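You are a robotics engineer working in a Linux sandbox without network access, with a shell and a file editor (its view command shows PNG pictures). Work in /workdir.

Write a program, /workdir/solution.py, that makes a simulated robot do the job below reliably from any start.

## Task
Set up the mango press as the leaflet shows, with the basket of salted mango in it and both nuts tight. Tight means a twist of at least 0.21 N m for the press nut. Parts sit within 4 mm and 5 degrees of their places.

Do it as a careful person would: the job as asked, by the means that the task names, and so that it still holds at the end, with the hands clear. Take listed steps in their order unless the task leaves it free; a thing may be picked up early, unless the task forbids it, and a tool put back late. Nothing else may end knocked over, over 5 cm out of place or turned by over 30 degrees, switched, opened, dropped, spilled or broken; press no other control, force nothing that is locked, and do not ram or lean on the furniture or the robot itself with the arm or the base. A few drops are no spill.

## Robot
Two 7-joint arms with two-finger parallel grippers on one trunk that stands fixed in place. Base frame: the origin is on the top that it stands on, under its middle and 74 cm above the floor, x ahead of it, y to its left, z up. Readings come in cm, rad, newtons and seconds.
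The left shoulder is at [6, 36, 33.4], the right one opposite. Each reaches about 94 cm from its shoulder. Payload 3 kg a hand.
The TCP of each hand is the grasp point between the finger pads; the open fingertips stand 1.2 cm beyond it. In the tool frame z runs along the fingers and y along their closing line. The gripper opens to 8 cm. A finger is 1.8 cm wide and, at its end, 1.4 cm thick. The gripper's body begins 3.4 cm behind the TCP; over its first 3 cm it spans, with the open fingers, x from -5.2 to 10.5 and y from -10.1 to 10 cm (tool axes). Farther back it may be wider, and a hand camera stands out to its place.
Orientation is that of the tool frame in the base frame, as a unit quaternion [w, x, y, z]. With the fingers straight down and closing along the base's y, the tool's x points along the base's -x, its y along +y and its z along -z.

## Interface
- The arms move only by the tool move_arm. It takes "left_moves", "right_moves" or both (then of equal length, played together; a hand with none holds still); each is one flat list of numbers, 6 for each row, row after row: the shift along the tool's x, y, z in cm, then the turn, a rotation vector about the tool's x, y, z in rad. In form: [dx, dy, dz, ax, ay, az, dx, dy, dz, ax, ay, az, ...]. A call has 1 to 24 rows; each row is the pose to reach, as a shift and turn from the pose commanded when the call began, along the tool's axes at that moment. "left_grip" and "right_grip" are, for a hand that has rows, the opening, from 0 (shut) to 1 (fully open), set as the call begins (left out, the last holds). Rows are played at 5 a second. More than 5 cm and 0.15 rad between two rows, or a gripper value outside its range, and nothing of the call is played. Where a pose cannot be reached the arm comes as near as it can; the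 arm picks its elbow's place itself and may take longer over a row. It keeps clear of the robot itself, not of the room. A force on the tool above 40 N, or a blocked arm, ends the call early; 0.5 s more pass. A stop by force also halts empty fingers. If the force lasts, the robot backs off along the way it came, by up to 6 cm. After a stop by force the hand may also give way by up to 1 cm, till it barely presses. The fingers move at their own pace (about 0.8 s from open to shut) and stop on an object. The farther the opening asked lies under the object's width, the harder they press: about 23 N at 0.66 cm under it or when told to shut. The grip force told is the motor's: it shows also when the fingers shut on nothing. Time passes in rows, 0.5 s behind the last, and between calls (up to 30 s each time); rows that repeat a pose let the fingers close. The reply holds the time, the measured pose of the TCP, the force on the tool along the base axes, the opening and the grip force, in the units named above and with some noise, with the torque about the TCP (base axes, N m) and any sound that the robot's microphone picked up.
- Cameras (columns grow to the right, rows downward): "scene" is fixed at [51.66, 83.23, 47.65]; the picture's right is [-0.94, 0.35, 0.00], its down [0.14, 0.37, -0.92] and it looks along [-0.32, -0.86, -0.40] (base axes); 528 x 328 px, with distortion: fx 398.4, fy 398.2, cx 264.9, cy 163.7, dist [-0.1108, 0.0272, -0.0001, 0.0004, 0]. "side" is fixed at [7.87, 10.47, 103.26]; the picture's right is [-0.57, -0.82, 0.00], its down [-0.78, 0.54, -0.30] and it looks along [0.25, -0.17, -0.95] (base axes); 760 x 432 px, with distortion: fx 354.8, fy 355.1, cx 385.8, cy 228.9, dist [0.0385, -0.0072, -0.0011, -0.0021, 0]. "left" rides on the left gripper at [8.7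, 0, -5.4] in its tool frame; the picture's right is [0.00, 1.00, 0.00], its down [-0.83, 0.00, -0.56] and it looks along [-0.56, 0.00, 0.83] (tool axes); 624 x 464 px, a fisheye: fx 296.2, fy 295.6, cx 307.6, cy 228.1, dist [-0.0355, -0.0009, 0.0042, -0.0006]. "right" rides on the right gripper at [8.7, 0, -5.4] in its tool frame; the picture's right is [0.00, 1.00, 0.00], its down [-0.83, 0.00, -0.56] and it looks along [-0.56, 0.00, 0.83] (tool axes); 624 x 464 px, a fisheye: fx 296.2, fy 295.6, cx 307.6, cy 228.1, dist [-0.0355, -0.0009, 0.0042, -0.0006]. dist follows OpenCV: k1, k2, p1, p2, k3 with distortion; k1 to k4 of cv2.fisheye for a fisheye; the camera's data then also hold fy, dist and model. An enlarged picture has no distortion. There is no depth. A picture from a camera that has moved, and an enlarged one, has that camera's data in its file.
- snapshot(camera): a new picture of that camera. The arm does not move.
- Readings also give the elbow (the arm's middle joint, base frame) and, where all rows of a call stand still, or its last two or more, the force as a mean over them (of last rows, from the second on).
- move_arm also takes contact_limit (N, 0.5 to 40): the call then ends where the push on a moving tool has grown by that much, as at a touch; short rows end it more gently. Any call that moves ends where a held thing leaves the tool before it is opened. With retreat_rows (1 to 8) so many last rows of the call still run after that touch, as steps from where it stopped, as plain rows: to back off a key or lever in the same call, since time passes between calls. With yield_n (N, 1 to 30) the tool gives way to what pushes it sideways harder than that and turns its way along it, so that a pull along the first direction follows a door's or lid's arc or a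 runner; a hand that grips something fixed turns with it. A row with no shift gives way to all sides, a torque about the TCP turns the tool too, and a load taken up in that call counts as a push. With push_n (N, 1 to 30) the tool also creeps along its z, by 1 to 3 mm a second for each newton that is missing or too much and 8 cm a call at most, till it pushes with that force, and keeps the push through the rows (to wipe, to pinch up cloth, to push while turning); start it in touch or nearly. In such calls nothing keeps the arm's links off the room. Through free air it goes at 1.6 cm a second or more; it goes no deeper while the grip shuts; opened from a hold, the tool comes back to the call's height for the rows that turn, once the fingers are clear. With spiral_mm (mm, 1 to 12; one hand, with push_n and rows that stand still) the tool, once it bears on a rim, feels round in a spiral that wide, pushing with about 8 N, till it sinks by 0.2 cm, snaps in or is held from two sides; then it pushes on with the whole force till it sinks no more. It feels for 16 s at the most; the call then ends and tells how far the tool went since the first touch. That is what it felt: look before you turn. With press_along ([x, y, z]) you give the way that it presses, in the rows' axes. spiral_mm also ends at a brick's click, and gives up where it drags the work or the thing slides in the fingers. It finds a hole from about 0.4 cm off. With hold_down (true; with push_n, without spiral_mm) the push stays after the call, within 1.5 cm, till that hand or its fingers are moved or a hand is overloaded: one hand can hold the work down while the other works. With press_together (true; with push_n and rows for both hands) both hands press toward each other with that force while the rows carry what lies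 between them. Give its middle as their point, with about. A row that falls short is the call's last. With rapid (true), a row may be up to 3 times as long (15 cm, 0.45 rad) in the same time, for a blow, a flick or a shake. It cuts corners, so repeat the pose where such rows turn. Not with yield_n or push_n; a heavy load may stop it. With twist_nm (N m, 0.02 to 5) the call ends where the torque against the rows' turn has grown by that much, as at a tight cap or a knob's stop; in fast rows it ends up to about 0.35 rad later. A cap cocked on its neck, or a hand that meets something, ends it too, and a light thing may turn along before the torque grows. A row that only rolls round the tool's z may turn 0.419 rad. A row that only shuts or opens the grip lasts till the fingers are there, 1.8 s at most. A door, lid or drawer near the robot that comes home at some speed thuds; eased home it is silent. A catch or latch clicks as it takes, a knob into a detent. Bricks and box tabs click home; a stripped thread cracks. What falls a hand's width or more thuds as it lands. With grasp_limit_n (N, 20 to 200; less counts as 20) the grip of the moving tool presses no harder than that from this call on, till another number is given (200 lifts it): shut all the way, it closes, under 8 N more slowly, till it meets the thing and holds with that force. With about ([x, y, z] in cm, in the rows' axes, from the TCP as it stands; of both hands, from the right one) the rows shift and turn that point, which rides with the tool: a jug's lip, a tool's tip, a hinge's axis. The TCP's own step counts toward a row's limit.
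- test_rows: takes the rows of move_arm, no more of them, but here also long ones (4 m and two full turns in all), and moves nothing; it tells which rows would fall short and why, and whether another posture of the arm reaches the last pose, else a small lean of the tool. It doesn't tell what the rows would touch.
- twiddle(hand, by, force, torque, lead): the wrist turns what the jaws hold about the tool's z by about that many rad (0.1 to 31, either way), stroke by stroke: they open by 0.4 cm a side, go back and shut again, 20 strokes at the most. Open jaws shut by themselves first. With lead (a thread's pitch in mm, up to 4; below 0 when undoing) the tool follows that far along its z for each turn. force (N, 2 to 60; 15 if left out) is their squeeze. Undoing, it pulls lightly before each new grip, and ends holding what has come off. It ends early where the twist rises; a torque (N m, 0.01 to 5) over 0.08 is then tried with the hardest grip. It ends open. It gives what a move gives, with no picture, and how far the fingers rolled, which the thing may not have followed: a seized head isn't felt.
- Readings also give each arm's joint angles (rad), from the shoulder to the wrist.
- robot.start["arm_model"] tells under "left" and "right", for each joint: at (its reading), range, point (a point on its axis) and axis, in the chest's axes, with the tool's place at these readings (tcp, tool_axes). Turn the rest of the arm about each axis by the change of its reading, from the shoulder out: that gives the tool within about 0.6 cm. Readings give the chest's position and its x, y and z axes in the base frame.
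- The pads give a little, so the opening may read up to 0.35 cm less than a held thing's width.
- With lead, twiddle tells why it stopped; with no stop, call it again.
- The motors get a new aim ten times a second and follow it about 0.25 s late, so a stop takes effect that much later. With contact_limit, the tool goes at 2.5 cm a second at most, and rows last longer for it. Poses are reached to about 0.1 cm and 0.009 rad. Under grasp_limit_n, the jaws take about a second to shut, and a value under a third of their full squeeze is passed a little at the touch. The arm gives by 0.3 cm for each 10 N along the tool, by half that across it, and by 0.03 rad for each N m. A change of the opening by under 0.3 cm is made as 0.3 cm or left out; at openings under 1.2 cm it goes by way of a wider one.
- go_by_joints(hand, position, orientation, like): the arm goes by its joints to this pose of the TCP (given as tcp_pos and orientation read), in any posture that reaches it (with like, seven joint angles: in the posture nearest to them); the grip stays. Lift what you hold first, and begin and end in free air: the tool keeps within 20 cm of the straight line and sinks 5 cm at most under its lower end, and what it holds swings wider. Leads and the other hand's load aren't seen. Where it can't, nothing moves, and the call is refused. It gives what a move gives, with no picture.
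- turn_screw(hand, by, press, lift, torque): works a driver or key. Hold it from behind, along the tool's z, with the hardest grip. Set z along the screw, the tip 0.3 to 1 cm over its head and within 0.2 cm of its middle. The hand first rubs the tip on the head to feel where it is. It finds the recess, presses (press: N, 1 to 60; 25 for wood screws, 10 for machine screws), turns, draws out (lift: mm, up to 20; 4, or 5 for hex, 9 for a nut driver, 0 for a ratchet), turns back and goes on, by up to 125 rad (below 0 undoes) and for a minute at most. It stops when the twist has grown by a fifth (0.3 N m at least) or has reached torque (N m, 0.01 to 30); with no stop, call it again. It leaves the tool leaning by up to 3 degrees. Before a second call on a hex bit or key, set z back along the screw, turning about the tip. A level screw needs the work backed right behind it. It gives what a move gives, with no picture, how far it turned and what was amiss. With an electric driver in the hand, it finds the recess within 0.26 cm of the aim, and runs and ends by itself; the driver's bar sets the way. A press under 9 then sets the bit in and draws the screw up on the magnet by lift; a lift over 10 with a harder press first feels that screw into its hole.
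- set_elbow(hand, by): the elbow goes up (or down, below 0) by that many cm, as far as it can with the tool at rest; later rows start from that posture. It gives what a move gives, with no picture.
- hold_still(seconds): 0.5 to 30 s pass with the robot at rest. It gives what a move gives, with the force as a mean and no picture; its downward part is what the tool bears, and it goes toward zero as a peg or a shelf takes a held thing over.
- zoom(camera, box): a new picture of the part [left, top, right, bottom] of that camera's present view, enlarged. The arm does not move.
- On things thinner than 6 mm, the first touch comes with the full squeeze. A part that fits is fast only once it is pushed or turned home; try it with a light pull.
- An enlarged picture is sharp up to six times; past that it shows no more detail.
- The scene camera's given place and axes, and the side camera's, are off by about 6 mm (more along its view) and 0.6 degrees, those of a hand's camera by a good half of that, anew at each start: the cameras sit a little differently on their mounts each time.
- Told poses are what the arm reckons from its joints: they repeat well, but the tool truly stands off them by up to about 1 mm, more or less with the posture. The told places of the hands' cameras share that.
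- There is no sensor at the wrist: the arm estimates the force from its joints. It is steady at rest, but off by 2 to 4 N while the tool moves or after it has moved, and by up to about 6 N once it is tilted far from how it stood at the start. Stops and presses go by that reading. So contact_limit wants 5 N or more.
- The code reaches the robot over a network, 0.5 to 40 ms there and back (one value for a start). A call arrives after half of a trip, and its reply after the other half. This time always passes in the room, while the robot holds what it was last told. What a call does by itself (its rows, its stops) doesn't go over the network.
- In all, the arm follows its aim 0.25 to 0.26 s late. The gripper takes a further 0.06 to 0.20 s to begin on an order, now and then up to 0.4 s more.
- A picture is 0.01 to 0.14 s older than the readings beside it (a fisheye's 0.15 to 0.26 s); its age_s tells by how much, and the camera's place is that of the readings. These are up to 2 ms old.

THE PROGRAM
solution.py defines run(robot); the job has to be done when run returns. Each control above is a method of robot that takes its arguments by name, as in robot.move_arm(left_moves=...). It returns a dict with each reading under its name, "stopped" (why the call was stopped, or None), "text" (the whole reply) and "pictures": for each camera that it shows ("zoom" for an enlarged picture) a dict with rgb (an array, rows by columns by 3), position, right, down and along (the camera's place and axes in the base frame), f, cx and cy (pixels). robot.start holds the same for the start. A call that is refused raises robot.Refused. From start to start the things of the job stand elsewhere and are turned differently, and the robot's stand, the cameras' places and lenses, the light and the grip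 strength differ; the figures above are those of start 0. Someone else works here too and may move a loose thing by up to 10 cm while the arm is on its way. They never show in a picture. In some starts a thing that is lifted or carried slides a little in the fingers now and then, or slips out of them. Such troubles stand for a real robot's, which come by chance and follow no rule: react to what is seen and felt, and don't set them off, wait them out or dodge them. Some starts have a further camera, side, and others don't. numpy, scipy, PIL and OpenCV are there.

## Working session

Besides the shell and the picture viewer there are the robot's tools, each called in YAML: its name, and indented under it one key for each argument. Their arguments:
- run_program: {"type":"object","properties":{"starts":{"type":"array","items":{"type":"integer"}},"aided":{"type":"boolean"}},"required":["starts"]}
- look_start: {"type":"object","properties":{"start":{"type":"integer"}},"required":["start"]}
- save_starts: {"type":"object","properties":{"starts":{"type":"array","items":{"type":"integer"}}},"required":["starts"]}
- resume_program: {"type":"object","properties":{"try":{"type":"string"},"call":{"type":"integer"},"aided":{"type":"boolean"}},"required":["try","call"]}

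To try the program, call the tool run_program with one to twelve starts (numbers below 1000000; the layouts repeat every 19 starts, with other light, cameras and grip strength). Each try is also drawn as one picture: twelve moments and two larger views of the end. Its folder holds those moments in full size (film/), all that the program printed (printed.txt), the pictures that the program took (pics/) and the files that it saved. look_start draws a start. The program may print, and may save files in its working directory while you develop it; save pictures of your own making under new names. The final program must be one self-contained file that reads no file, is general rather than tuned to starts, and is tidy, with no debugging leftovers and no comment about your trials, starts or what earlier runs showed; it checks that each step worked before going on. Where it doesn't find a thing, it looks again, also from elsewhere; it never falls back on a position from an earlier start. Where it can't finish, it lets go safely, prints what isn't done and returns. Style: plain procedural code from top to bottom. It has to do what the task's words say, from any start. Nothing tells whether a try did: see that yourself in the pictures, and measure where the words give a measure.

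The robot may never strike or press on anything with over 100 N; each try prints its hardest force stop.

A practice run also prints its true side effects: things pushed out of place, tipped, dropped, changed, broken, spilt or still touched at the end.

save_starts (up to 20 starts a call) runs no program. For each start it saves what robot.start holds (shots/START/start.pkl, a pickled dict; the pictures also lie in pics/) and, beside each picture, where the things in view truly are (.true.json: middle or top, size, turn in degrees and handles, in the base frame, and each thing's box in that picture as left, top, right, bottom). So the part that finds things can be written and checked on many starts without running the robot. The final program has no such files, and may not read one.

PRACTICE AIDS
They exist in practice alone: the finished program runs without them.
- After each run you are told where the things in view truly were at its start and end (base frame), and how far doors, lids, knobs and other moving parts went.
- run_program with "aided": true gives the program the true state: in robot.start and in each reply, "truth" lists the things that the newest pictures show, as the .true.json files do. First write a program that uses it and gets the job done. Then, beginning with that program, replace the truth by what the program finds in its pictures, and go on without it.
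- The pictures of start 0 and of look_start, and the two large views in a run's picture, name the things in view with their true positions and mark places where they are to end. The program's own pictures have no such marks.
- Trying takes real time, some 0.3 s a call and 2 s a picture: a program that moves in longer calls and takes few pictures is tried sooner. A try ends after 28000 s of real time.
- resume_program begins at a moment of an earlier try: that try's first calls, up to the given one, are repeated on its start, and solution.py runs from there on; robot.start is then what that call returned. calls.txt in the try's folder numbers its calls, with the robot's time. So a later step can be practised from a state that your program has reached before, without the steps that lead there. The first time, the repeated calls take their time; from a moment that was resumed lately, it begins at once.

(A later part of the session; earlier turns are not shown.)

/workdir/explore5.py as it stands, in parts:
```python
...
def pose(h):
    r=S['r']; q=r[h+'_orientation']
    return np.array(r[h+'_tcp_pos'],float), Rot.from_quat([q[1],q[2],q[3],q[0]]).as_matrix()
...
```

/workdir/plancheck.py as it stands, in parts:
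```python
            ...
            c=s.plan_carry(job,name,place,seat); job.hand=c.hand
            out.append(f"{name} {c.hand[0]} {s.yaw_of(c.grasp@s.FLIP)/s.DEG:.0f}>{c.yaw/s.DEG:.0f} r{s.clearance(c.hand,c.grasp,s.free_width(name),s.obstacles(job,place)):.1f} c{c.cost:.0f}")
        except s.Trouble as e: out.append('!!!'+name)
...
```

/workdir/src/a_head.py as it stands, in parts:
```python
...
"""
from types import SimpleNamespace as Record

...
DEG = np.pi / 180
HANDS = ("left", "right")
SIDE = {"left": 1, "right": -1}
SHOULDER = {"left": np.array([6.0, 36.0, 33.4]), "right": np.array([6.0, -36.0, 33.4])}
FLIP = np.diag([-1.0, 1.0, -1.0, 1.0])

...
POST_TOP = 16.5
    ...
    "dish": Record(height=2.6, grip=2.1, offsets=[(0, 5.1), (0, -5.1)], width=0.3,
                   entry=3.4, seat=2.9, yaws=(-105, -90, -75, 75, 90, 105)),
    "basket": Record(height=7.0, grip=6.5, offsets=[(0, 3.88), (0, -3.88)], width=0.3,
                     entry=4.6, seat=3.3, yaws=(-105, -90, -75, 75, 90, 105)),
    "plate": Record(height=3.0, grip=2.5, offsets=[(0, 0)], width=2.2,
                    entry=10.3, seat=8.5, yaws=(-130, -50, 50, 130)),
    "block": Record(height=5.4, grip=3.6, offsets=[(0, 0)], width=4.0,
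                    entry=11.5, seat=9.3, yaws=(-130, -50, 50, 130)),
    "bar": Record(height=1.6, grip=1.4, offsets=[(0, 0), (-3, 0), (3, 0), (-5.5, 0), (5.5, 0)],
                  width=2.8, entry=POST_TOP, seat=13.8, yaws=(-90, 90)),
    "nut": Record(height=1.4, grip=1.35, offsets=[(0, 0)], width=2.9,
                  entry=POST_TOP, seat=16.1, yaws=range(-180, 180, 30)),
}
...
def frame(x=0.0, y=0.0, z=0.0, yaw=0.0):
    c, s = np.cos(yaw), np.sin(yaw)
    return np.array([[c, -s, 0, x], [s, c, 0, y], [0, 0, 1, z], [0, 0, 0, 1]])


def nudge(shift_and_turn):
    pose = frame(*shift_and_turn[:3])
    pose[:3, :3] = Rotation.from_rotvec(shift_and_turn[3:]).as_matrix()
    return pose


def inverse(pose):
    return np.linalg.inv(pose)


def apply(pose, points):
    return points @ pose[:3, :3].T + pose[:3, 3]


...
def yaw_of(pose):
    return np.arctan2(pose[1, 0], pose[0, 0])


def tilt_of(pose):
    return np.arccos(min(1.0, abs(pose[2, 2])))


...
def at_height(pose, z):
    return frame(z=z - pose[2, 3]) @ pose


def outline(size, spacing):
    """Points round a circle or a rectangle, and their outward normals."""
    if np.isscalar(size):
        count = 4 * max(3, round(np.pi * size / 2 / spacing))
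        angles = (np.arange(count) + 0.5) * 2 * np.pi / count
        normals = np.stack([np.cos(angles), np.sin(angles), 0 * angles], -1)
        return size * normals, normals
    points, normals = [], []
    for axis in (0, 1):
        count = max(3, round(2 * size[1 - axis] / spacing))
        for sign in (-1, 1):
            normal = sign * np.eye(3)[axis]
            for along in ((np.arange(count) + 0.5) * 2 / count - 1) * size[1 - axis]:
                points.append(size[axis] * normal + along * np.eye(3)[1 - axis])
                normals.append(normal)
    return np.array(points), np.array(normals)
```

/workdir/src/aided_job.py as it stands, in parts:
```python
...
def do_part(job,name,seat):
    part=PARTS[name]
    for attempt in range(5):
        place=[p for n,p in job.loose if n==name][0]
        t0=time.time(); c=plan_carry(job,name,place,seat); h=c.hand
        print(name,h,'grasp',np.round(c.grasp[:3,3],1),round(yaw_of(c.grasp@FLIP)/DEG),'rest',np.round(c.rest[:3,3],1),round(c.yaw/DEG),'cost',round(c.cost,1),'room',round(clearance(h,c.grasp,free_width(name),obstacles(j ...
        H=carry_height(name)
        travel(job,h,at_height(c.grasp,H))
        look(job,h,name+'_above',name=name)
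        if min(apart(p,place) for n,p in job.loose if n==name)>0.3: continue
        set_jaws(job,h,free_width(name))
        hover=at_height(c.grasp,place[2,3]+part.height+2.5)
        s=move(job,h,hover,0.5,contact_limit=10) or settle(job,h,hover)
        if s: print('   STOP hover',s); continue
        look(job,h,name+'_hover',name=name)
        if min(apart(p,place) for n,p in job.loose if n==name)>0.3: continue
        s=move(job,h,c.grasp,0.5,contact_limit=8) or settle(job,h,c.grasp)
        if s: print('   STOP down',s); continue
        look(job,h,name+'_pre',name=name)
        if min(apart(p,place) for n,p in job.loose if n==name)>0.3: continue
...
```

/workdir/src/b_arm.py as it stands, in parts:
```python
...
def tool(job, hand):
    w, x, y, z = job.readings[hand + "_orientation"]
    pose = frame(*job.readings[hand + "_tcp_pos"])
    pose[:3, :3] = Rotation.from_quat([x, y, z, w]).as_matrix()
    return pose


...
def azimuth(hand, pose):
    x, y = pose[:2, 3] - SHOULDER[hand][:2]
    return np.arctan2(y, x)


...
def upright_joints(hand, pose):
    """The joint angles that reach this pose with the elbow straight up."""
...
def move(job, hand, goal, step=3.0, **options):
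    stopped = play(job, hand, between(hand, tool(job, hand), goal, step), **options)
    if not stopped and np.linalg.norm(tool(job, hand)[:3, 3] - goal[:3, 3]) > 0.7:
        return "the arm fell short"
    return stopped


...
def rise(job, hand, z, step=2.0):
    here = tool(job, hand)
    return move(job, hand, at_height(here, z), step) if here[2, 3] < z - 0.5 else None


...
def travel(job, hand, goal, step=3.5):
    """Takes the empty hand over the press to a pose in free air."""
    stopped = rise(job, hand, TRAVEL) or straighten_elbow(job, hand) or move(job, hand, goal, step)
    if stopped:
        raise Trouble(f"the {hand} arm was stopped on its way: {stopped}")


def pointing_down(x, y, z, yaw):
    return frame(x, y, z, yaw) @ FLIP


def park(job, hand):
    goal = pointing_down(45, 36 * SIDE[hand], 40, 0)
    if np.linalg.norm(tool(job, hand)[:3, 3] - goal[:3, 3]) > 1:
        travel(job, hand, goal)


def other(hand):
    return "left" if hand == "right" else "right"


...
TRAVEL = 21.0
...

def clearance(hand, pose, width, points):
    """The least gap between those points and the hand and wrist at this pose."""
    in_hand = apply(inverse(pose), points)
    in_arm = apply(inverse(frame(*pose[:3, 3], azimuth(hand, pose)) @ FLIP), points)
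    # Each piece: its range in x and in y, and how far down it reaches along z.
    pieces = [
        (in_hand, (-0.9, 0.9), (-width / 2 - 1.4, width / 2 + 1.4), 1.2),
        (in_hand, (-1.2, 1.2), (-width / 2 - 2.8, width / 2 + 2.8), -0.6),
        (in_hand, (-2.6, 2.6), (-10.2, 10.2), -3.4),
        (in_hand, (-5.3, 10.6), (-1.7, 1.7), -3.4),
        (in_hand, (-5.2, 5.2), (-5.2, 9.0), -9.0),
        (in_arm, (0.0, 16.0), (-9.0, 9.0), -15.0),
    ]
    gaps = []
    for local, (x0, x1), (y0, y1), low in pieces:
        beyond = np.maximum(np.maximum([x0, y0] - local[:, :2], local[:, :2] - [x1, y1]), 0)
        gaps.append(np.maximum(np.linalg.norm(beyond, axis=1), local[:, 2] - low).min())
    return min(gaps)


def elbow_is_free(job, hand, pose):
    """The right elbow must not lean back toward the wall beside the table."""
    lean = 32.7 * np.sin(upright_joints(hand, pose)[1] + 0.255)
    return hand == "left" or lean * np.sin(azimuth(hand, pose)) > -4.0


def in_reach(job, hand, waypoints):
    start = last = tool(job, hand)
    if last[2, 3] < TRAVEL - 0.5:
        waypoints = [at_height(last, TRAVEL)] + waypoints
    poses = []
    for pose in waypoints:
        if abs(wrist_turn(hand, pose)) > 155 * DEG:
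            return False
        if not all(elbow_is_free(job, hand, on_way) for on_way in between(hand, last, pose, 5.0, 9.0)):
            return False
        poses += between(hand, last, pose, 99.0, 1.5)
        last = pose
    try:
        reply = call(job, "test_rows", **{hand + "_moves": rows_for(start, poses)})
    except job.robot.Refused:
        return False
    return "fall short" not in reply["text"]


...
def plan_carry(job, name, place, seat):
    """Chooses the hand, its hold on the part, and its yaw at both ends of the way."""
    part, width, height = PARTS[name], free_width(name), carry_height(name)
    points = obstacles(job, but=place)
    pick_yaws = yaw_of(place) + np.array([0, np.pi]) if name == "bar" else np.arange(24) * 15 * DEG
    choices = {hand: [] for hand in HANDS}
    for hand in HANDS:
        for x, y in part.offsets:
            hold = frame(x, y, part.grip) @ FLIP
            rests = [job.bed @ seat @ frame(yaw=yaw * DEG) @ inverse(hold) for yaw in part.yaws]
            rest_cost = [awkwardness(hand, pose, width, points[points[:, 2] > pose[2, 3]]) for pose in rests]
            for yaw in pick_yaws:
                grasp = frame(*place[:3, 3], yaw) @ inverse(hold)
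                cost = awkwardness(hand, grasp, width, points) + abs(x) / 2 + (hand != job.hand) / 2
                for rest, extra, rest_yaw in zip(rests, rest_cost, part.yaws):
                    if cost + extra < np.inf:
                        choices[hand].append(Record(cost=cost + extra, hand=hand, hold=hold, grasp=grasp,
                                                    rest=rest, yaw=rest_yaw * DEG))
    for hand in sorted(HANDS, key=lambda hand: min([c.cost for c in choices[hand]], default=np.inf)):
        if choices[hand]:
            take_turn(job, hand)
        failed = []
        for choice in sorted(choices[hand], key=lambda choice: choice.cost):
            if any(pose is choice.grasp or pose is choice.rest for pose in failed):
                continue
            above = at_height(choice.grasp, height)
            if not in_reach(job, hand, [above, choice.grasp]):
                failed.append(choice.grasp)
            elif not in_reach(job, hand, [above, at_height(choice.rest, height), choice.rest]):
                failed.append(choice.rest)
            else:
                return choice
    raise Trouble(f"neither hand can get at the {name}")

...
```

```bash
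cd /workdir/src && python - <<'EOF'
s=open('a_head.py').read()
s=s.replace('''def outline(size''','''def drawn_back(pose, z):
    """The tool's pose, moved along its own axis to that height."""
    return pose @ frame(z=(z - pose[2, 3]) / pose[2, 2])


def outline(size''')
s=s.replace('''FLIP = np.diag''','''PARK = {"left": (45, 36, 40), "right": (52, -36, 37)}
FLIP = np.diag''')
open('a_head.py','w').write(s)
s=open('b_arm.py').read()
s=s.replace("return move(job, hand, at_height(here, z), step) if","return move(job, hand, drawn_back(here, z), step) if")
s=s.replace("goal = pointing_down(45, 36 * SIDE[hand], 40, 0)","goal = pointing_down(*PARK[hand], 0)")
a=s.index('def clearance'); b=s.index('def elbow_is_free')
s=s[:a]+'''def clearance(hand, pose, width, points):
    """The least gap between those points and the hand and wrist at this pose."""
    in_hand = apply(inverse(pose), points)
    in_arm = apply(frame(yaw=azimuth(hand, pose) - yaw_of(pose @ FLIP)), in_hand)
    # Each piece: its range in x and in y, a rounding, and how far it reaches along z.
    pieces = [
        (in_hand, (-0.9, 0.9), (-width / 2 - 1.4, width / 2 + 1.4), 0, 1.2),
        (in_hand, (-1.2, 1.2), (-width / 2 - 2.8, width / 2 + 2.8), 0, -0.6),
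        (in_hand, (-2.6, 2.6), (-10.2, 10.2), 0, -3.4),
        (in_hand, (-5.3, 10.6), (-1.7, 1.7), 0, -3.4),
        (in_hand, (0.0, 0.0), (0.0, 4.2), 5.0, -9.0),
        (in_arm, (0.0, 10.0), (-3.0, 3.0), 5.5, -15.0),
    ]
    gaps = []
    for local, (x0, x1), (y0, y1), rounding, low in pieces:
        beyond = np.maximum(np.maximum([x0, y0] - local[:, :2], local[:, :2] - [x1, y1]), 0)
        gaps.append(np.maximum(np.linalg.norm(beyond, axis=1) - rounding, local[:, 2] - low).min())
    return min(gaps)


'''+s[b:]
s=s.replace("waypoints = [at_height(last, TRAVEL)] + waypoints","waypoints = [drawn_back(last, TRAVEL)] + waypoints")
s=s.replace('''        for x, y in part.offsets:
            hold = frame(x, y, part.grip) @ FLIP
''','''        for (x, y), lean in product(part.offsets, part.leans):
            hold = nudge([0, 0, 0, 0, lean * DEG, 0]) @ frame(x, y, part.grip + abs(lean) * DEG) @ FLIP
''')
s=s.replace("+ abs(x) / 2 + (hand != job.hand) / 2","+ abs(x) / 2 + abs(lean) / 5 + (hand != job.hand) / 2")
s=s.replace("above = at_height(choice.grasp, height)","above = drawn_back(choice.grasp, height)")
open('b_arm.py','w').write(s)
s=open('a_head.py').read()
s=s.replace("from types import","from itertools import product\nfrom types import")
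s=s.replace("entry=3.4, seat=2.9,","leans=(0,), entry=3.4, seat=2.9,").replace("entry=4.6, seat=3.3,","leans=(0,), entry=4.6, seat=3.3,")
s=s.replace("entry=10.3,","leans=(0, -10, 10), entry=10.3,").replace("entry=11.5,","leans=(0, -12, 12), entry=11.5,")
s=s.replace("width=2.8, entry","width=2.8, leans=(0, -8, 8), entry").replace("entry=POST_TOP, seat=16.1","leans=(0, -10, 10, -20, 20), entry=POST_TOP, seat=16.1")
open('a_head.py','w').write(s)
s=open('aided_job.py').read()
s=s.replace("travel(job,h,at_height(c.grasp,H))","travel(job,h,drawn_back(c.grasp,H))").replace("hover=at_height(c.grasp,","hover=drawn_back(c.grasp,")
s=s.replace("'cost',round(c.cost,1)","'lean',round(tilt_of(c.grasp)/DEG),'cost',round(c.cost,1)")
s=s.replace("LOG=[]","""LOG=[]
_call=call
def call(job,control,**a):
    r=_call(job,control,**a)
    if 'right_elbow' in r and r['right_elbow'][1]<-41: print('   ELBOW',r['right_elbow'],r['right_tcp_pos'],r['right_joint angles'])
    if control=='test_rows' and 'fall short' in r['text']: print('   no:',r['text'][:150].replace('\\n',' '))
    if r['stopped']: r['stopped']=r['stopped'].split(';')[0]
    return r""")
open('aided_job.py','w').write(s)
EOF
cat a_head.py b_arm.py aided_job.py > ../solution.py; cd ..; sed -i 's/ c{c.cost:.0f}")/ L{s.tilt_of(c.grasp)\/s.DEG:.0f} c{c.cost:.0f}")/; s/out\[4:\]/out[2:]/' plancheck.py; python plancheck.py
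```

```text
0 plate r 120>130 r1.9 L0 c4 | block l 0>-130 r2.7 L0 c4 | bar l -90>-90 r2.2 L0 c4 | nut l -120>-90 r3.4 L0 c3 | nut r 0>90 r1.6 L0 c5
1 plate r 120>130 r1.9 L0 c4 | block r 120>130 r7.5 L0 c5 | bar l -90>-90 r2.2 L0 c4 | nut r 15>120 r1.3 L0 c6 | nut r 90>90 r2.1 L10 c6
2 plate r 105>130 r3.1 L0 c4 | block r 120>130 r8.0 L0 c3 | bar l -90>-90 r2.6 L0 c5 | nut l -135>-90 r2.9 L10 c5 | nut r 0>90 r1.7 L0 c5
3 plate r 105>130 r1.9 L0 c4 | block r 0>130 r2.8 L0 c4 | bar l -90>-90 r2.2 L0 c4 | nut l 0>-90 r1.8 L0 c5 | nut l -120>-90 r3.6 L0 c3
4 plate r 105>130 r3.1 L0 c3 | block r 120>130 r8.7 L0 c4 | bar l -90>-90 r2.1 L0 c4 | nut l -120>-90 r1.9 L0 c3 | nut r 15>90 r2.8 L0 c4
5 plate r 105>130 r1.5 L0 c4 | block r 15>130 r1.7 L0 c5 | bar l -125>-90 r3.4 L0 c4 | nut l 0>-90 r1.0 L0 c6 | nut l -105>-90 r3.3 L0 c3
6 plate r 120>130 r2.8 L0 c3 | block l -15>-130 r3.8 L0 c5 | bar l -90>-90 r1.3 L0 c5 | nut l -75>-90 r2.6 L10 c5 | nut r 15>90 r2.6 L0 c4
7 plate r 105>130 r3.3 L0 c3 | block r 120>130 r5.9 L0 c4 | bar l -90>-90 r2.2 L0 c6 | nut l -120>-90 r3.1 L10 c5 | nut r 15>90 r2.6 L0 c4
8 plate r 120>130 r3.3 L0 c3 | block l -30>-130 r3.6 L0 c5 | bar l -90>-90 r2.2 L0 c4 | nut r 105>120 r1.8 L0 c5 | nut l -120>-90 r2.7 L0 c3
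9 plate r 90>130 r1.9 L0 c4 | block r 30>130 r2.8 L0 c4 | bar l -90>-90 r1.0 L0 c7 | nut r 0>90 r0.9 L10 c8 | nut l -120>-120 r3.2 L10 c6
10 plate r 105>130 r1.9 L0 c4 | block r 120>130 r5.8 L0 c6 | bar l -90>-90 r2.2 L0 c4 | nut r 15>120 r2.6 L0 c4 | nut l -120>-90 r3.0 L0 c4
11 plate r 135>130 r3.3 L0 c3 | block l -45>-130 r3.7 L0 c6 | bar l -90>-90 r2.2 L0 c4 | nut r 15>120 r3.4 L0 c4 | nut l -120>-90 r3.6 L0 c3
12 plate r 105>130 r3.1 L0 c3 | block l -45>-130 r3.9 L0 c6 | bar l -48>-90 r6.0 L0 c4 | nut l -105>-90 r1.2 L0 c5 | nut r 15>90 r2.6 L0 c4
13 plate r 105>130 r1.9 L0 c4 | block r 135>130 r2.8 L0 c6 | bar l -90>-90 r2.2 L0 c4 | nut l -15>-90 r3.5 L0 c5 | nut l 165>-120 r1.9 L20 c8
14 plate r 45>130 r2.8 L0 c4 | block r -165>130 r1.7 L0 c5 | bar l -90>-90 r2.2 L0 c4 | nut r 105>120 r1.8 L0 c5 | nut r 30>90 r3.6 L0 c4
15 plate r 105>130 r1.5 L0 c5 | block r 120>130 r4.8 L0 c3 | bar l -90>-90 r2.2 L0 c4 | nut l 0>-90 r2.2 L20 c8 | nut l -120>-120 r4.9 L0 c4
16 plate r 120>130 r2.6 L0 c4 | block r 15>130 r1.5 L0 c5 | bar l -90>-90 r0.6 L0 c9 | nut r 105>120 r1.8 L0 c5 | nut l -105>-90 r1.8 L0 c4
17 plate r 120>130 r1.2 L0 c6 | block r 30>130 r3.2 L0 c4 | bar l -90>-90 r0.7 L0 c15 | nut l -105>-90 r2.3 L10 c5 | nut l -120>-120 r1.8 L0 c5
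18 plate r 90>130 r1.9 L0 c4 | block r 135>130 r2.8 L0 c7 | bar l -71>-90 r3.4 L0 c5 | nut r 90>120 r3.4 L0 c5 | nut l -135>-90 r2.5 L0 c4
```

run_program:
  starts: [4,9,13,17]
  aided: true

```text
start 4: the program ran to its end; ended at 432 s after 385 calls; force stops 0; side effects: none; picture: runs/017_start4/film.png
truly, at the start (base frame, cm): brine dish middle [38.2, 22.8, 2.1], turned -90.0 degrees; mango basket middle [40.3, -16.1, 4.3], turned -113.0 degrees; pressing plate middle [24.0, 22.7, 2.3], turned 83.0 degrees; pressure block middle [21.3, 32.7, 3.5], turned -58.0 degrees; press bar middle [23.8, -18.9, 1.6], turned -90.0 degrees; press nut middle [29.5, -23.6, 1.5], turned -26.0 degrees; press nut middle [39.0, -26.3, 1.5], turned 78.0 degrees; mango press leaflet middle [58.7, 0.0, 13.3], turned -87.0 degrees; press bed middle [33.0, 3.3, 8.6], turned -90.0 degrees; press work board middle [33.0, 3.3, 0.4], turned -90.0 degrees
truly, at the end (base frame, cm): brine dish middle [33.0, 3.3, 4.2], turned -124.0 degrees; mango basket middle [33.0, 3.3, 6.8], turned -113.0 degrees; pressing plate middle [33.1, 3.3, 10.0], turned 104.0 degrees; pressure block middle [33.1, 3.3, 12.0], turned -61.0 degrees; press bar middle [33.0, 3.2, 14.6], turned -90.0 degrees; press nut middle [33.0, 11.1, 16.8], turned -107.0 degrees; press nut middle [33.0, -4.5, 16.8], turned 41.0 degrees
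 0 dyaw 168 open 3.98
   block_over in hand [0.04 0.01 3.52] tilt 0 dyaw 168 open 3.98
   block_near in hand [-0.02 -0.02  3.56] tilt 0 dyaw 168 open 3.96
   insert stopped in row 16 (right hand): the force on the tool changed by as much as was asked err [ 0.02  0.04 -0.06] [-0.2, 0.8, 1.8]
   block_in in hand [0.04 0.01 3.54] tilt 0 dyaw 169 open 3.96
   set [(array([0., 0., 0.]), 0)]
bar left grasp [ 23.8 -18.9   2.2] -90 rest [33.   3.3 15.2] -90 lean 0 cost 4.4 room 2.1 t 5.3
   shut None 2.73 44.2 [-0.5, 0.2, -1.6] [16.3, 12.9, 54.09]
   bar_lifted in hand [ 0.03 -0.06  1.47] tilt 0 dyaw 0 open 2.73
   bar_over in hand [ 0.08 -0.05  1.49] tilt 0 dyaw 0 open 2.73
   bar_near in hand [ 0.02 -0.04  1.41] tilt 0 dyaw 0 open 2.73
   insert stopped in row 19 (left hand): the force on the tool changed by as much as was asked err [-0.07 -0.01  0.02] [-0.7, 0.7, 0.9]
   bar_in in hand [0.04 0.02 1.43] tilt 0 dyaw 0 open 2.73
   set [(array([ 0. , -0.1, -0. ]), 0)]
nut left grasp [ 29.5 -23.6   2.2] -120 rest [33.  11.1 17.5] -90 lean 0 cost 3.4 room 1.9 t 0.7
   shut None 2.9 44.2 [0.5, -0.4, -1.2] [19.1, 11.49, 50.5]
   nut_lifted in hand [ 0.01 -0.02  1.33] tilt 0 dyaw 94 open 2.9
   nut_over in hand [-0.02  0.01  1.44] tilt 1 dyaw 94 open 2.9
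   nut_near in hand [ 0.03 -0.04  1.44] tilt 1 dyaw 94 open 2.9
   insert stopped in row 6 (left hand): the force on the tool changed by as much as was asked err [ 0.03 -0.01  0.1 ] [-1.0, 1.2, -2.1]
   nut_in in hand [ 0.01 -0.02  1.45] tilt 0 dyaw 95 open 2.9
   first turn None [32.97 11.18 17.51] [0.0, 5.4, 1.8] [-0.14, 0.17, 0.07] 2.9 -2.688
   nut_turned in hand [0.06 0.07 1.41] tilt 0 dyaw 95 open 2.9
   set [(array([0., 0., 0.]), 0), (array([  6. , -37.4, -15.3]), 0)]
nut right grasp [ 39.  -26.3   2.2] 15 rest [33.  -4.5 17.5] 90 lean 0 cost 4.0 room 2.8 t 4.7
   shut None 2.93 44.1 [0.9, -2.0, 0.5] [22.2, -30.29, 61.2]
   nut_lifted in hand [0.07 0.01 1.31] tilt 0 dyaw 63 open 2.93
   nut_over in hand [0.03 0.02 1.38] tilt 1 dyaw 63 open 2.93
   nut_near in hand [0.01 0.02 1.29] tilt 0 dyaw 63 open 2.93
   insert stopped in row 6 (right hand): the force on the tool changed by as much as was asked err [0.01 0.02 0.02] [0.2, -1.6, 0.7]
   nut_in in hand [0.01 0.01 1.37] tilt 0 dyaw 63 open 2.93
   first turn None [33.03 -4.51 17.43] [0.6, -0.3, 1.0] [-0.02, -0.07, 0.06] 2.93 1.213
   nut_turned in hand [ 0.03 -0.    1.33] tilt 0 dyaw 63 open 2.93
   set [(array([ 0. , 15.6,  0. ]), 0), (array([0., 0., 0.]), 0)]

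start 9: the program ran to its end; ended at 418 s after 362 calls; force stops 0; side effects: none; picture: runs/017_start9/film.png
truly, at the start (base frame, cm): brine dish middle [38.2, 12.8, 2.1], turned -90.0 degrees; mango basket middle [38.8, -26.2, 4.3], turned -90.0 degrees; pressing plate middle [27.5, 13.2, 2.3], turned 171.0 degrees; pressure block middle [38.3, 21.9, 3.5], turned -70.0 degrees; press bar middle [23.8, -28.9, 1.6], turned -90.0 degrees; press nut middle [43.3, -35.7, 1.5], turned -82.0 degrees; press nut middle [31.5, -28.1, 1.5], turned 119.0 degrees; mango press leaflet middle [58.6, 3.4, 13.3], turned -87.0 degrees; press bed middle [33.0, -6.7, 8.6], turned -90.0 degrees; press work board middle [33.0, -6.7, 0.4], turned -90.0 degrees
truly, at the end (base frame, cm): brine dish middle [33.0, -6.7, 4.2], turned -122.0 degrees; mango basket middle [33.0, -6.8, 6.8], turned -61.0 degrees; pressing plate middle [33.0, -6.7, 10.0], turned -149.0 degrees; pressure block middle [33.0, -6.6, 12.0], turned 31.0 degrees; press bar middle [33.1, -6.7, 14.6], turned -90.0 degrees; press nut middle [33.0, 1.1, 16.8], turned -98.0 degrees; press nut middle [33.0, -14.5, 16.8], turned 7.0 degrees
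 1.164, 0.166]
   ELBOW [5.01, -42.1, 65.51] [51.96, -35.98, 37.04] [0.62, -0.351, -0.564, 2.285, -0.204, 1.164, 0.166]
   ELBOW [5.01, -42.1, 65.51] [51.96, -35.98, 37.04] [0.62, -0.351, -0.564, 2.285, -0.204, 1.164, 0.166]
   ELBOW [5.01, -42.1, 65.51] [51.96, -35.98, 37.04] [0.62, -0.351, -0.564, 2.285, -0.204, 1.164, 0.166]
   ELBOW [5.01, -42.1, 65.51] [51.96, -35.98, 37.04] [0.62, -0.351, -0.564, 2.285, -0.204, 1.164, 0.166]
   ELBOW [5.01, -42.1, 65.51] [51.96, -35.98, 37.04] [0.62, -0.351, -0.564, 2.285, -0.204, 1.164, 0.166]
   nut_near in hand [-0.2   0.03  1.48] tilt 0 dyaw -121 open 2.93
   ELBOW [5.01, -42.1, 65.51] [51.96, -35.98, 37.04] [0.62, -0.351, -0.564, 2.285, -0.204, 1.164, 0.166]
   ELBOW [5.01, -42.1, 65.51] [51.96, -35.98, 37.04] [0.62, -0.351, -0.564, 2.285, -0.204, 1.164, 0.166]
   ELBOW [5.01, -42.1, 65.51] [51.96, -35.98, 37.04] [0.62, -0.351, -0.564, 2.285, -0.204, 1.164, 0.166]
   ELBOW [5.01, -42.1, 65.51] [51.96, -35.98, 37.04] [0.62, -0.351, -0.564, 2.285, -0.204, 1.164, 0.166]
   insert stopped in row 6 (left hand): the force on the tool changed by as much as was asked err [-0.01 -0.02  0.03] [0.6, -0.4, 2.9]
   ELBOW [5.01, -42.1, 65.51] [51.96, -35.98, 37.04] [0.62, -0.351, -0.564, 2.285, -0.204, 1.164, 0.166]
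   nut_in in hand [-0.25 -0.01  1.53] tilt 0 dyaw -121 open 2.93
   ELBOW [5.01, -42.1, 65.51] [51.96, -35.97, 37.05] [0.62, -0.351, -0.564, 2.285, -0.204, 1.164, 0.166]
   first turn None [ 32.98 -14.48  17.61] [3.2, 0.1, 4.1] [-0.03, 0.25, 0.02] 2.93 -2.567
   ELBOW [5.01, -42.1, 65.51] [51.96, -35.98, 37.04] [0.62, -0.351, -0.564, 2.285, -0.204, 1.164, 0.166]
   nut_turned in hand [-0.24 -0.01  1.49] tilt 0 dyaw -121 open 2.93
   ELBOW [5.01, -42.1, 65.51] [51.96, -35.98, 37.04] [0.62, -0.351, -0.564, 2.285, -0.204, 1.164, 0.166]
   ELBOW [5.1, -42.11, 65.49] [51.96, -35.97, 37.04] [0.62, -0.351, -0.564, 2.285, -0.204, 1.164, 0.166]
   ELBOW [5.0, -42.12, 65.51] [51.96, -35.97, 37.04] [0.62, -0.351, -0.564, 2.285, -0.204, 1.164, 0.166]
   set [(array([ 0. , 15.6,  0. ]), 0), (array([0., 0., 0.]), 0)]
   ELBOW [5.1, -42.09, 65.51] [51.96, -35.98, 37.04] [0.62, -0.351, -0.564, 2.285, -0.204, 1.164, 0.166]
   ELBOW [5.1, -42.09, 65.51] [51.96, -35.98, 37.04] [0.62, -0.351, -0.564, 2.285, -0.204, 1.164, 0.166]
   ELBOW [5.0, -42.09, 65.5] [51.96, -35.97, 37.04] [0.62, -0.351, -0.562, 2.285, -0.204, 1.164, 0.166]
   ELBOW [5.0, -42.09, 65.5] [51.96, -35.97, 37.05] [0.62, -0.351, -0.562, 2.285, -0.204, 1.164, 0.164]

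start 13: the program ran to its end; ended at 420 s after 369 calls; force stops 0; side effects: none; picture: runs/017_start13/film.png
truly, at the start (base frame, cm): brine dish middle [33.2, 22.8, 2.1], turned -90.0 degrees; mango basket middle [33.8, -16.2, 4.3], turned -90.0 degrees; pressing plate middle [21.0, 21.8, 2.3], turned -90.0 degrees; pressure block middle [32.0, 32.7, 3.5], turned -116.0 degrees; press bar middle [18.8, -18.9, 1.6], turned -90.0 degrees; press nut middle [33.3, -26.8, 1.5], turned 42.0 degrees; press nut middle [17.1, -2.5, 1.5], turned -106.0 degrees; mango press leaflet middle [53.8, -8.0, 13.3], turned -89.0 degrees; press bed middle [28.0, 3.3, 8.6], turned -90.0 degrees; press work board middle [28.0, 3.3, 0.4], turned -90.0 degrees
truly, at the end (base frame, cm): brine dish middle [28.0, 3.3, 4.2], turned -120.0 degrees; mango basket middle [28.0, 3.3, 6.8], turned -62.0 degrees; pressing plate middle [27.9, 3.3, 10.0], turned -65.0 degrees; pressure block middle [27.9, 3.3, 12.0], turned 159.0 degrees; press bar middle [28.0, 3.3, 14.6], turned -90.0 degrees; press nut middle [28.0, 11.1, 16.8], turned -154.0 degrees; press nut middle [28.0, -4.5, 16.8], turned -143.0 degrees; mango press leaflet middle [53.8, -8.0, 13.3], turned -89.0 degrees
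0.55, -0.34, -0.503, 2.29, -0.175, 1.155, 0.143]
   ELBOW [4.89, -41.28, 65.6] [51.94, -36.06, 36.98] [0.55, -0.34, -0.503, 2.29, -0.175, 1.155, 0.143]
   ELBOW [4.89, -41.28, 65.6] [51.94, -36.06, 36.98] [0.55, -0.34, -0.503, 2.288, -0.175, 1.155, 0.143]
   ELBOW [4.89, -41.28, 65.6] [51.94, -36.06, 36.98] [0.55, -0.34, -0.503, 2.29, -0.175, 1.155, 0.143]
   ELBOW [4.89, -41.28, 65.6] [51.94, -36.06, 36.98] [0.55, -0.34, -0.503, 2.29, -0.175, 1.155, 0.143]
   ELBOW [4.89, -41.28, 65.6] [51.94, -36.07, 36.97] [0.55, -0.34, -0.503, 2.29, -0.175, 1.155, 0.143]
   ELBOW [4.89, -41.28, 65.6] [51.94, -36.06, 36.98] [0.55, -0.34, -0.503, 2.29, -0.175, 1.155, 0.143]
   ELBOW [4.89, -41.28, 65.6] [51.94, -36.06, 36.97] [0.55, -0.34, -0.503, 2.29, -0.175, 1.155, 0.143]
   nut_near in hand [-0.61  0.04  1.55] tilt 1 dyaw 89 open 2.94
   ELBOW [4.89, -41.28, 65.6] [51.94, -36.06, 36.98] [0.55, -0.34, -0.503, 2.29, -0.175, 1.155, 0.143]
   ELBOW [4.89, -41.28, 65.6] [51.94, -36.06, 36.97] [0.55, -0.34, -0.503, 2.29, -0.175, 1.155, 0.143]
   ELBOW [4.89, -41.28, 65.6] [51.94, -36.07, 36.97] [0.55, -0.34, -0.503, 2.29, -0.175, 1.155, 0.143]
   ELBOW [4.89, -41.28, 65.6] [51.94, -36.07, 36.97] [0.55, -0.34, -0.503, 2.29, -0.175, 1.155, 0.143]
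   insert stopped in row 5 (left hand): the force on the tool changed by as much as was asked err [-0.02  0.07  0.01] [-0.1, 0.3, -4.2]
   ELBOW [4.89, -41.28, 65.6] [51.94, -36.06, 36.97] [0.55, -0.34, -0.503, 2.288, -0.175, 1.155, 0.143]
   nut_in in hand [-0.61  0.04  1.59] tilt 0 dyaw 89 open 2.94
   ELBOW [4.89, -41.28, 65.6] [51.94, -36.07, 36.98] [0.55, -0.339, -0.503, 2.288, -0.175, 1.155, 0.143]
   first turn None [27.99 -4.5  17.77] [-1.5, 1.2, 3.7] [-0.15, 0.04, -0.03] 2.94 -2.669
   ELBOW [4.89, -41.28, 65.6] [51.94, -36.07, 36.98] [0.55, -0.34, -0.503, 2.29, -0.175, 1.155, 0.143]
   nut_turned in hand [-0.57  0.    1.57] tilt 0 dyaw 89 open 2.94
   ELBOW [4.89, -41.28, 65.6] [51.94, -36.06, 36.97] [0.55, -0.34, -0.503, 2.29, -0.175, 1.155, 0.143]
   ELBOW [4.89, -41.28, 65.6] [51.94, -36.06, 36.97] [0.55, -0.339, -0.503, 2.288, -0.175, 1.155, 0.143]
   ELBOW [4.89, -41.28, 65.6] [51.94, -36.06, 36.98] [0.55, -0.34, -0.503, 2.29, -0.175, 1.155, 0.143]
   set [(array([ 0. , 15.6,  0. ]), 0), (array([0., 0., 0.]), 0)]
   ELBOW [4.89, -41.28, 65.6] [51.94, -36.06, 36.98] [0.548, -0.34, -0.503, 2.29, -0.175, 1.155, 0.143]
   ELBOW [4.89, -41.28, 65.6] [51.94, -36.07, 36.98] [0.548, -0.34, -0.503, 2.29, -0.175, 1.155, 0.143]

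start 17: the program crashed; ended at 255 s after 226 calls; force stops 0; side effects: none; picture: runs/017_start17/film.png
truly, at the start (base frame, cm): brine dish middle [33.2, 12.8, 2.1], turned -90.0 degrees; mango basket middle [33.8, -26.2, 4.3], turned -90.0 degrees; pressing plate middle [17.0, 18.1, 2.3], turned -179.0 degrees; pressure block middle [32.9, 23.5, 3.5], turned 46.0 degrees; press bar middle [18.8, -28.9, 1.6], turned -90.0 degrees; press nut middle [23.7, -26.8, 1.5], turned -123.0 degrees; press nut middle [23.4, -32.7, 1.5], turned -110.0 degrees; mango press leaflet middle [54.1, -7.9, 13.3], turned -91.0 degrees; press bed middle [28.0, -6.7, 8.6], turned -90.0 degrees; press work board middle [28.0, -6.7, 0.4], turned -90.0 degrees
truly, at the end (base frame, cm): brine dish middle [28.0, -6.7, 4.2], turned -104.0 degrees; mango basket middle [28.0, -6.7, 6.8], turned -33.0 degrees; pressing plate middle [28.0, -6.7, 10.0], turned -169.0 degrees; pressure block middle [28.1, -6.6, 12.0], turned 146.0 degrees; press bar middle [18.8, -28.9, 1.6], turned -90.0 degrees; press nut middle [23.7, -26.8, 1.5], turned -123.0 degrees; press nut middle [23.4, -32.7, 1.5], turned -110.0 degrees; mango press leaflet middle [54.1, -7.9, 13.3], turned -91.0 degrees
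0 rest [28.  -6.7 11. ] 130 lean 0 cost 5.5 room 1.2 t 3.0
   shut None 2.1 39.0 [-1.3, 0.7, -0.3] [17.3, -14.5, 55.2]
   plate_lifted in hand [-0.05  0.14  2.5 ] tilt 1 dyaw 61 open 2.1
   plate_over in hand [0.02 0.02 2.6 ] tilt 0 dyaw 61 open 2.1
   plate_near in hand [0.   0.05 2.51] tilt 0 dyaw 61 open 2.1
   insert stopped in row 13 (right hand): the force on the tool changed by as much as was asked err [-0.03  0.    0.03] [-1.4, -0.1, 0.2]
   plate_in in hand [-0.03  0.04  2.53] tilt 0 dyaw 61 open 2.1
   set [(array([-0.1,  0. ,  0. ]), 0)]
block right grasp [32.9 23.5  4.4] 30 rest [28.  -6.7 12.9] 130 lean 0 cost 3.7 room 3.2 t 0.6
   shut None 4.0 39.3 [1.3, 0.3, -0.4] [21.9, -13.39, 50.8]
   block_lifted in hand [0.07 0.06 3.57] tilt 0 dyaw 16 open 4.0
   block_over in hand [-0.07  0.11  3.74] tilt 0 dyaw 16 open 4.0
   block_near in hand [-0.01  0.04  3.66] tilt 1 dyaw 16 open 4.0
   insert stopped in row 16 (right hand): the force on the tool changed by as much as was asked err [ 0.03  0.05 -0.05] [-0.5, 1.3, 0.7]
   block_in in hand [-0.05  0.03  3.69] tilt 0 dyaw 16 open 4.0
   set [(array([0.1, 0.1, 0. ]), 0)]
   no: left hand would fall short: row 2 (row 2: the arm would meet the other arm; short by 3.5 cm and 0.087 rad; another posture of the arm reaches the last
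   no: left hand would fall short: row 2, 3 (row 2: the arm would meet the other arm; short by 7.8 cm and 0.175 rad; no clear posture reaches the last pose f
   no: left hand would fall short: row 4, 5 (row 4: the arm would meet the other arm; short by 5.1 cm and 0.367 rad; another posture of the arm reaches the l
   no: left hand would fall short: row 4, 5 (row 4: the arm would meet the other arm; short by 7.0 cm and 0.489 rad; no clear posture reaches the last pose f
Traceback (most recent call last):
  File "solution.py", line 517, in run
    do_part(job,name,frame(z=PARTS[name].seat-BOARD_TOP))
    ~~~~~~~^^^^^^^^^^^^^^^^^^^^^^^^^^^^^^^^^^^^^^^^^^^^^^
  File "solution.py", line 448, in do_part
    t0=time.time(); c=plan_carry(job,name,place,seat); h=c.hand
                      ~~~~~~~~~~^^^^^^^^^^^^^^^^^^^^^
  File "solution.py", line 390, in plan_carry
    raise Trouble(f"neither hand can get at the {name}")
<run_path>.Trouble: neither hand can get at the bar
```

```bash
cd /workdir; ls runs
```

```text
002_start0
003_start0
004_start0
005_start0
006_start0
007_start0
008_start0
009_start0
010_start0
011_start1
012_start1
013_start1
014_start1
015_start1
016_start1
017_start13
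017_start17
017_start4
017_start9
```

```bash
cd /workdir; for s in 4 9 13 17; do echo "== $s"; grep -v "ELBOW" runs/017_start$s/printed.txt | grep -E "grasp|no:|STOP|MOVED|calib|first" | cut -c1-190; grep ELBOW runs/017_start$s/printed.txt | cut -c1-60 | uniq -w 24 | sort -t, -k2 -n | head -3; done
```

```text
== 4
dish right grasp [33.8 20.3  2.9] 120 rest [27.9  3.3  5. ] 90 lean 0 cost 4.8 room 1.5 t 3.5
basket right grasp [ 36.6 -15.1   7.3] 75 rest [29.3  4.3  9.8] 75 lean 0 cost 4.2 room 3.0 t 0.4
plate right grasp [24.  22.7  3.3] 105 rest [33.   3.3 11. ] 130 lean 0 cost 3.0 room 3.1 t 0.4
   STOP carry stopped in row 10 (right hand): the held thing left the tool [24.05 22.66 17.19] 0.0
plate right grasp [23.9 22.7  3.3] 105 rest [33.   3.3 11. ] 130 lean 0 cost 3.0 room 3.0 t 0.5
   no: right hand would fall short: row 2 (row 2: the arm would meet the robot's body; short by 7.5 cm and 0.0 rad; no clear posture reaches the last pose fr
block right grasp [21.3 32.7  4.4] 135 rest [33.   3.3 12.9] 130 lean 0 cost 4.5 room 9.4 t 0.9
bar left grasp [ 23.8 -18.9   2.2] -90 rest [33.   3.3 15.2] -90 lean 0 cost 4.4 room 2.1 t 5.3
nut left grasp [ 29.5 -23.6   2.2] -120 rest [33.  11.1 17.5] -90 lean 0 cost 3.4 room 1.9 t 0.7
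   first turn None [32.97 11.18 17.51] [0.0, 5.4, 1.8] [-0.14, 0.17, 0.07] 2.9 -2.688
nut right grasp [ 39.  -26.3   2.2] 15 rest [33.  -4.5 17.5] 90 lean 0 cost 4.0 room 2.8 t 4.7
   first turn None [33.03 -4.51 17.43] [0.6, -0.3, 1.0] [-0.02, -0.07, 0.06] 2.93 1.213
   ELBOW [2.51, -41.22, 65.5] [36.45, -15.1, 25.02] [0.763, 
   ELBOW [2.6, -41.19, 65.51] [36.46, -15.09, 24.97] [0.763,
== 9
calib out of reach right 30
calib out of reach right -60
dish left grasp [33.8 10.2  2.9] -60 rest [27.9 -6.7  5. ] -90 lean 0 cost 4.9 room 1.4 t 0.4
basket left grasp [ 35.4 -24.3   7.3] -120 rest [29.1 -6.7  9.8] -90 lean 0 cost 4.6 room 3.9 t 0.4
plate right grasp [27.5 13.2  3.3] 90 rest [33.  -6.7 11. ] 130 lean 0 cost 4.4 room 1.9 t 2.9
block right grasp [38.3 21.9  4.4] 30 rest [33.  -6.7 12.9] 130 lean 0 cost 3.8 room 2.8 t 0.5
   no: left hand would fall short: row 2, 3 (row 2: the arm would meet the other arm; short by 1.5 cm and 0.035 rad; no clear posture reaches the last pose f
   no: left hand would fall short: row 2, 3 (row 2: the arm would meet the other arm; short by 1.2 cm and 0.017 rad; no clear posture reaches the last pose f
bar left grasp [ 23.8 -25.9   2.2] -90 rest [33.  -3.7 15.2] -90 lean 0 cost 7.3 room 1.2 t 4.1
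nut right grasp [ 43.3 -35.7   2.3] 0 rest [33.   1.1 17.6] 90 lean 10 cost 8.3 room 0.9 t 2.7
   first turn None [32.87  1.25 17.95] [-6.0, 2.3, 3.3] [0.13, -0.42, 0.06] 2.84 1.595
nut left grasp [ 31.5 -28.1   2.3] -120 rest [ 33.  -14.5  17.6] -120 lean 10 cost 6.2 room 3.2 t 4.5
   first turn None [ 32.98 -14.48  17.61] [3.2, 0.1, 4.1] [-0.03, 0.25, 0.02] 2.93 -2.567
   ELBOW [4.99, -42.12, 65.5] [51.96, -35.98, 37.04] [0.621,
   ELBOW [5.0, -42.12, 65.51] [51.96, -35.97, 37.04] [0.62, 
   ELBOW [5.01, -42.11, 65.5] [51.96, -35.98, 37.04] [0.621,
== 13
calib out of reach right 30
calib out of reach right -60
calib out of reach right -150
dish right grasp [28.8 20.3  2.9] 120 rest [22.9  3.3  5. ] 90 lean 0 cost 4.9 room 1.5 t 3.3
basket left grasp [ 30.4 -14.3   7.3] -120 rest [24.1  3.3  9.8] -90 lean 0 cost 4.7 room 3.9 t 3.0
plate right grasp [21.  21.8  3.3] 105 rest [28.   3.3 11. ] 130 lean 0 cost 4.3 room 1.9 t 2.9
   no: right hand would fall short: row 1, 2 (row 1: the arm would meet the other arm; short by 1.9 cm and 0.0 rad; another posture of the arm reaches the la
   no: right hand would fall short: row 1, 2 (row 1: the arm would meet the other arm; short by 1.7 cm and 0.087 rad; another posture of the arm reaches the 
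   no: right hand would fall short: row 2, 3 (row 2: the arm would meet the other arm; short by 1.8 cm and 0.105 rad; another posture of the arm reaches the 
   no: right hand would fall short: row 1, 2 (row 1: the arm would meet the other arm; short by 1.9 cm and 0.017 rad; another posture of the arm reaches the 
   no: right hand would fall short: row 1, 2 (row 1: the arm would meet the other arm; short by 1.9 cm and 0.017 rad; another posture of the arm reaches the 
   no: right hand would fall short: row 1, 2 (row 1: the arm would meet the other arm; short by 1.9 cm and 0.035 rad; another posture of the arm reaches the 
   no: right hand would fall short: row 1, 2 (row 1: the arm would meet the other arm; short by 1.7 cm and 0.035 rad; another posture of the arm reaches the 
   no: right hand would fall short: row 2, 3 (row 2: the arm would meet the other arm; short by 1.8 cm and 0.122 rad; another posture of the arm reaches the 
   no: right hand would fall short: row 1, 2 (row 1: the arm would meet the other arm; short by 1.7 cm and 0.052 rad; another posture of the arm reaches the 
   no: right hand would fall short: row 1, 2 (row 1: the arm would meet the other arm; short by 1.8 cm and 0.07 rad; another posture of the arm reaches the l
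   no: right hand would fall short: row 1, 2 (row 1: the arm would meet the other arm; short by 1.9 cm and 0.035 rad; another posture of the arm reaches the 
   no: right hand would fall short: row 2, 3 (row 2: the arm would meet the other arm; short by 1.8 cm and 0.14 rad; another posture of the arm reaches the l
   no: right hand would fall short: row 1, 2 (row 1: the arm would meet the other arm; short by 1.9 cm and 0.052 rad; another posture of the arm reaches the 
   no: right hand would fall short: row 2, 3 (row 2: the arm would meet the other arm; short by 1.9 cm and 0.105 rad; another posture of the arm reaches the 
   no: right hand would fall short: row 1, 2 (row 1: the arm would meet the other arm; short by 1.9 cm and 0.07 rad; another posture of the arm reaches the l
   no: right hand would fall short: row 1, 2 (row 1: the arm would meet the other arm; short by 1.9 cm and 0.087 rad; another posture of the arm reaches the 
   no: right hand would fall short: row 2, 3 (row 2: the arm would meet the other arm; short by 1.7 cm and 0.14 rad; another posture of the arm reaches the l
   no: right hand would fall short: row 2, 3 (row 2: the arm would meet the other arm; short by 1.8 cm and 0.175 rad; another posture of the arm reaches the 
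   no: right hand would fall short: row 2, 3 (row 2: the arm would meet the other arm; short by 1.9 cm and 0.122 rad; another posture of the arm reaches the 
   no: right hand would fall short: row 2, 3 (row 2: the arm would meet the other arm; short by 1.9 cm and 0.14 rad; another posture of the arm reaches the l
block right grasp [32.  32.7  4.6] 135 rest [28.   3.3 13.1] 50 lean 12 cost 8.4 room 3.1 t 6.1
bar left grasp [ 18.8 -18.9   2.2] -90 rest [28.   3.3 15.2] -90 lean 0 cost 4.3 room 2.2 t 3.0
nut left grasp [ 33.3 -26.8   2.2] -15 rest [28.  11.1 17.5] -90 lean 0 cost 5.3 room 3.5 t 1.0
   first turn None [27.96 11.15 17.47] [-0.3, -1.4, 4.2] [-0.11, 0.17, 0.1] 2.88 -2.498
nut left grasp [17.1 -2.5  2.5] 165 rest [28.  -4.5 17.8] -120 lean 20 cost 8.0 room 1.9 t 0.6
   first turn None [27.99 -4.5  17.77] [-1.5, 1.2, 3.7] [-0.15, 0.04, -0.03] 2.94 -2.669
   ELBOW [-2.2, -41.59, 64.5] [42.02, -25.99, 33.97] [0.456,
   ELBOW [-2.2, -41.51, 64.48] [42.06, -26.01, 34.0] [0.454,
   ELBOW [-2.09, -41.5, 64.5] [42.07, -25.99, 34.0] [0.454, 
== 17
calib out of reach right 30
calib out of reach right -60
calib out of reach right -150
dish left grasp [28.3 11.5  2.9] -75 rest [22.9 -6.7  5. ] -90 lean 0 cost 4.5 room 2.7 t 0.4
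basket left grasp [ 30.4 -24.3   7.3] -120 rest [24.1 -6.7  9.8] -90 lean 0 cost 4.2 room 3.9 t 0.4
   MOVED basket [ 33.8 -26.2   0.8] -> [ 33.7 -32.9   0.8] at basket_hover tcp [ 30.43 -24.3   10.21]
basket left grasp [ 31.8 -29.5   7.3] -150 rest [24.1 -6.7  9.8] -90 lean 0 cost 5.8 room 3.3 t 0.4
plate right grasp [17.  18.1  3.3] 120 rest [28.  -6.7 11. ] 130 lean 0 cost 5.5 room 1.2 t 3.0
block right grasp [32.9 23.5  4.4] 30 rest [28.  -6.7 12.9] 130 lean 0 cost 3.7 room 3.2 t 0.6
   no: left hand would fall short: row 2 (row 2: the arm would meet the other arm; short by 3.5 cm and 0.087 rad; another posture of the arm reaches the last
   no: left hand would fall short: row 2, 3 (row 2: the arm would meet the other arm; short by 7.8 cm and 0.175 rad; no clear posture reaches the last pose f
   no: left hand would fall short: row 4, 5 (row 4: the arm would meet the other arm; short by 5.1 cm and 0.367 rad; another posture of the arm reaches the l
   no: left hand would fall short: row 4, 5 (row 4: the arm would meet the other arm; short by 7.0 cm and 0.489 rad; no clear posture reaches the last pose f
```

```bash
cd /workdir/src && cat > t_park.py <<'EOF'
def run(robot):
    job=Record(robot=robot,readings=robot.start)
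    for h in HANDS: rise(job,h,34,3.0)
    for h in HANDS: park(job,h)
    for h,parks in (('left',[(52,36,37,0),(59,36,39,0),(58,26,39,0),(57,43,38,0)]),('right',[(45,36,40,0),(59,36,39,0),(55,52,38,0),(35,70,36,0)])):
        o=other(h); k=SIDE[o]
        travel(job,h,pointing_down(35,3*SIDE[h],25,-90*DEG*SIDE[h]))
        for p in parks:
            travel(job,o,pointing_down(p[0],p[1]*k,p[2],p[3]),2.0)
            like=[float(a) for a in upright_joints(o,tool(job,o))]
            call(job,'go_by_joints',hand=o,like=like,position=job.readings[o+'_tcp_pos'],orientation=job.readings[o+'_orientation'])
            print(h,'other parked',p,job.readings[o+'_elbow'])
            for x in (17,22,28,34,41):
                line=''
                for y in (21,26,31,37):
                    for yaw in range(-150,210,30):
                        g=pointing_down(x,y*k,2.2,yaw*DEG*k)
                        line+='#' if in_reach(job,h,[drawn_back(g,21),g]) else '.'
                    line+='  '
                print('  x',x,line)
        park(job,o); park(job,h)
EOF
cat a_head.py b_arm.py t_park.py > ../solution.py
```

```text
(no output)
```

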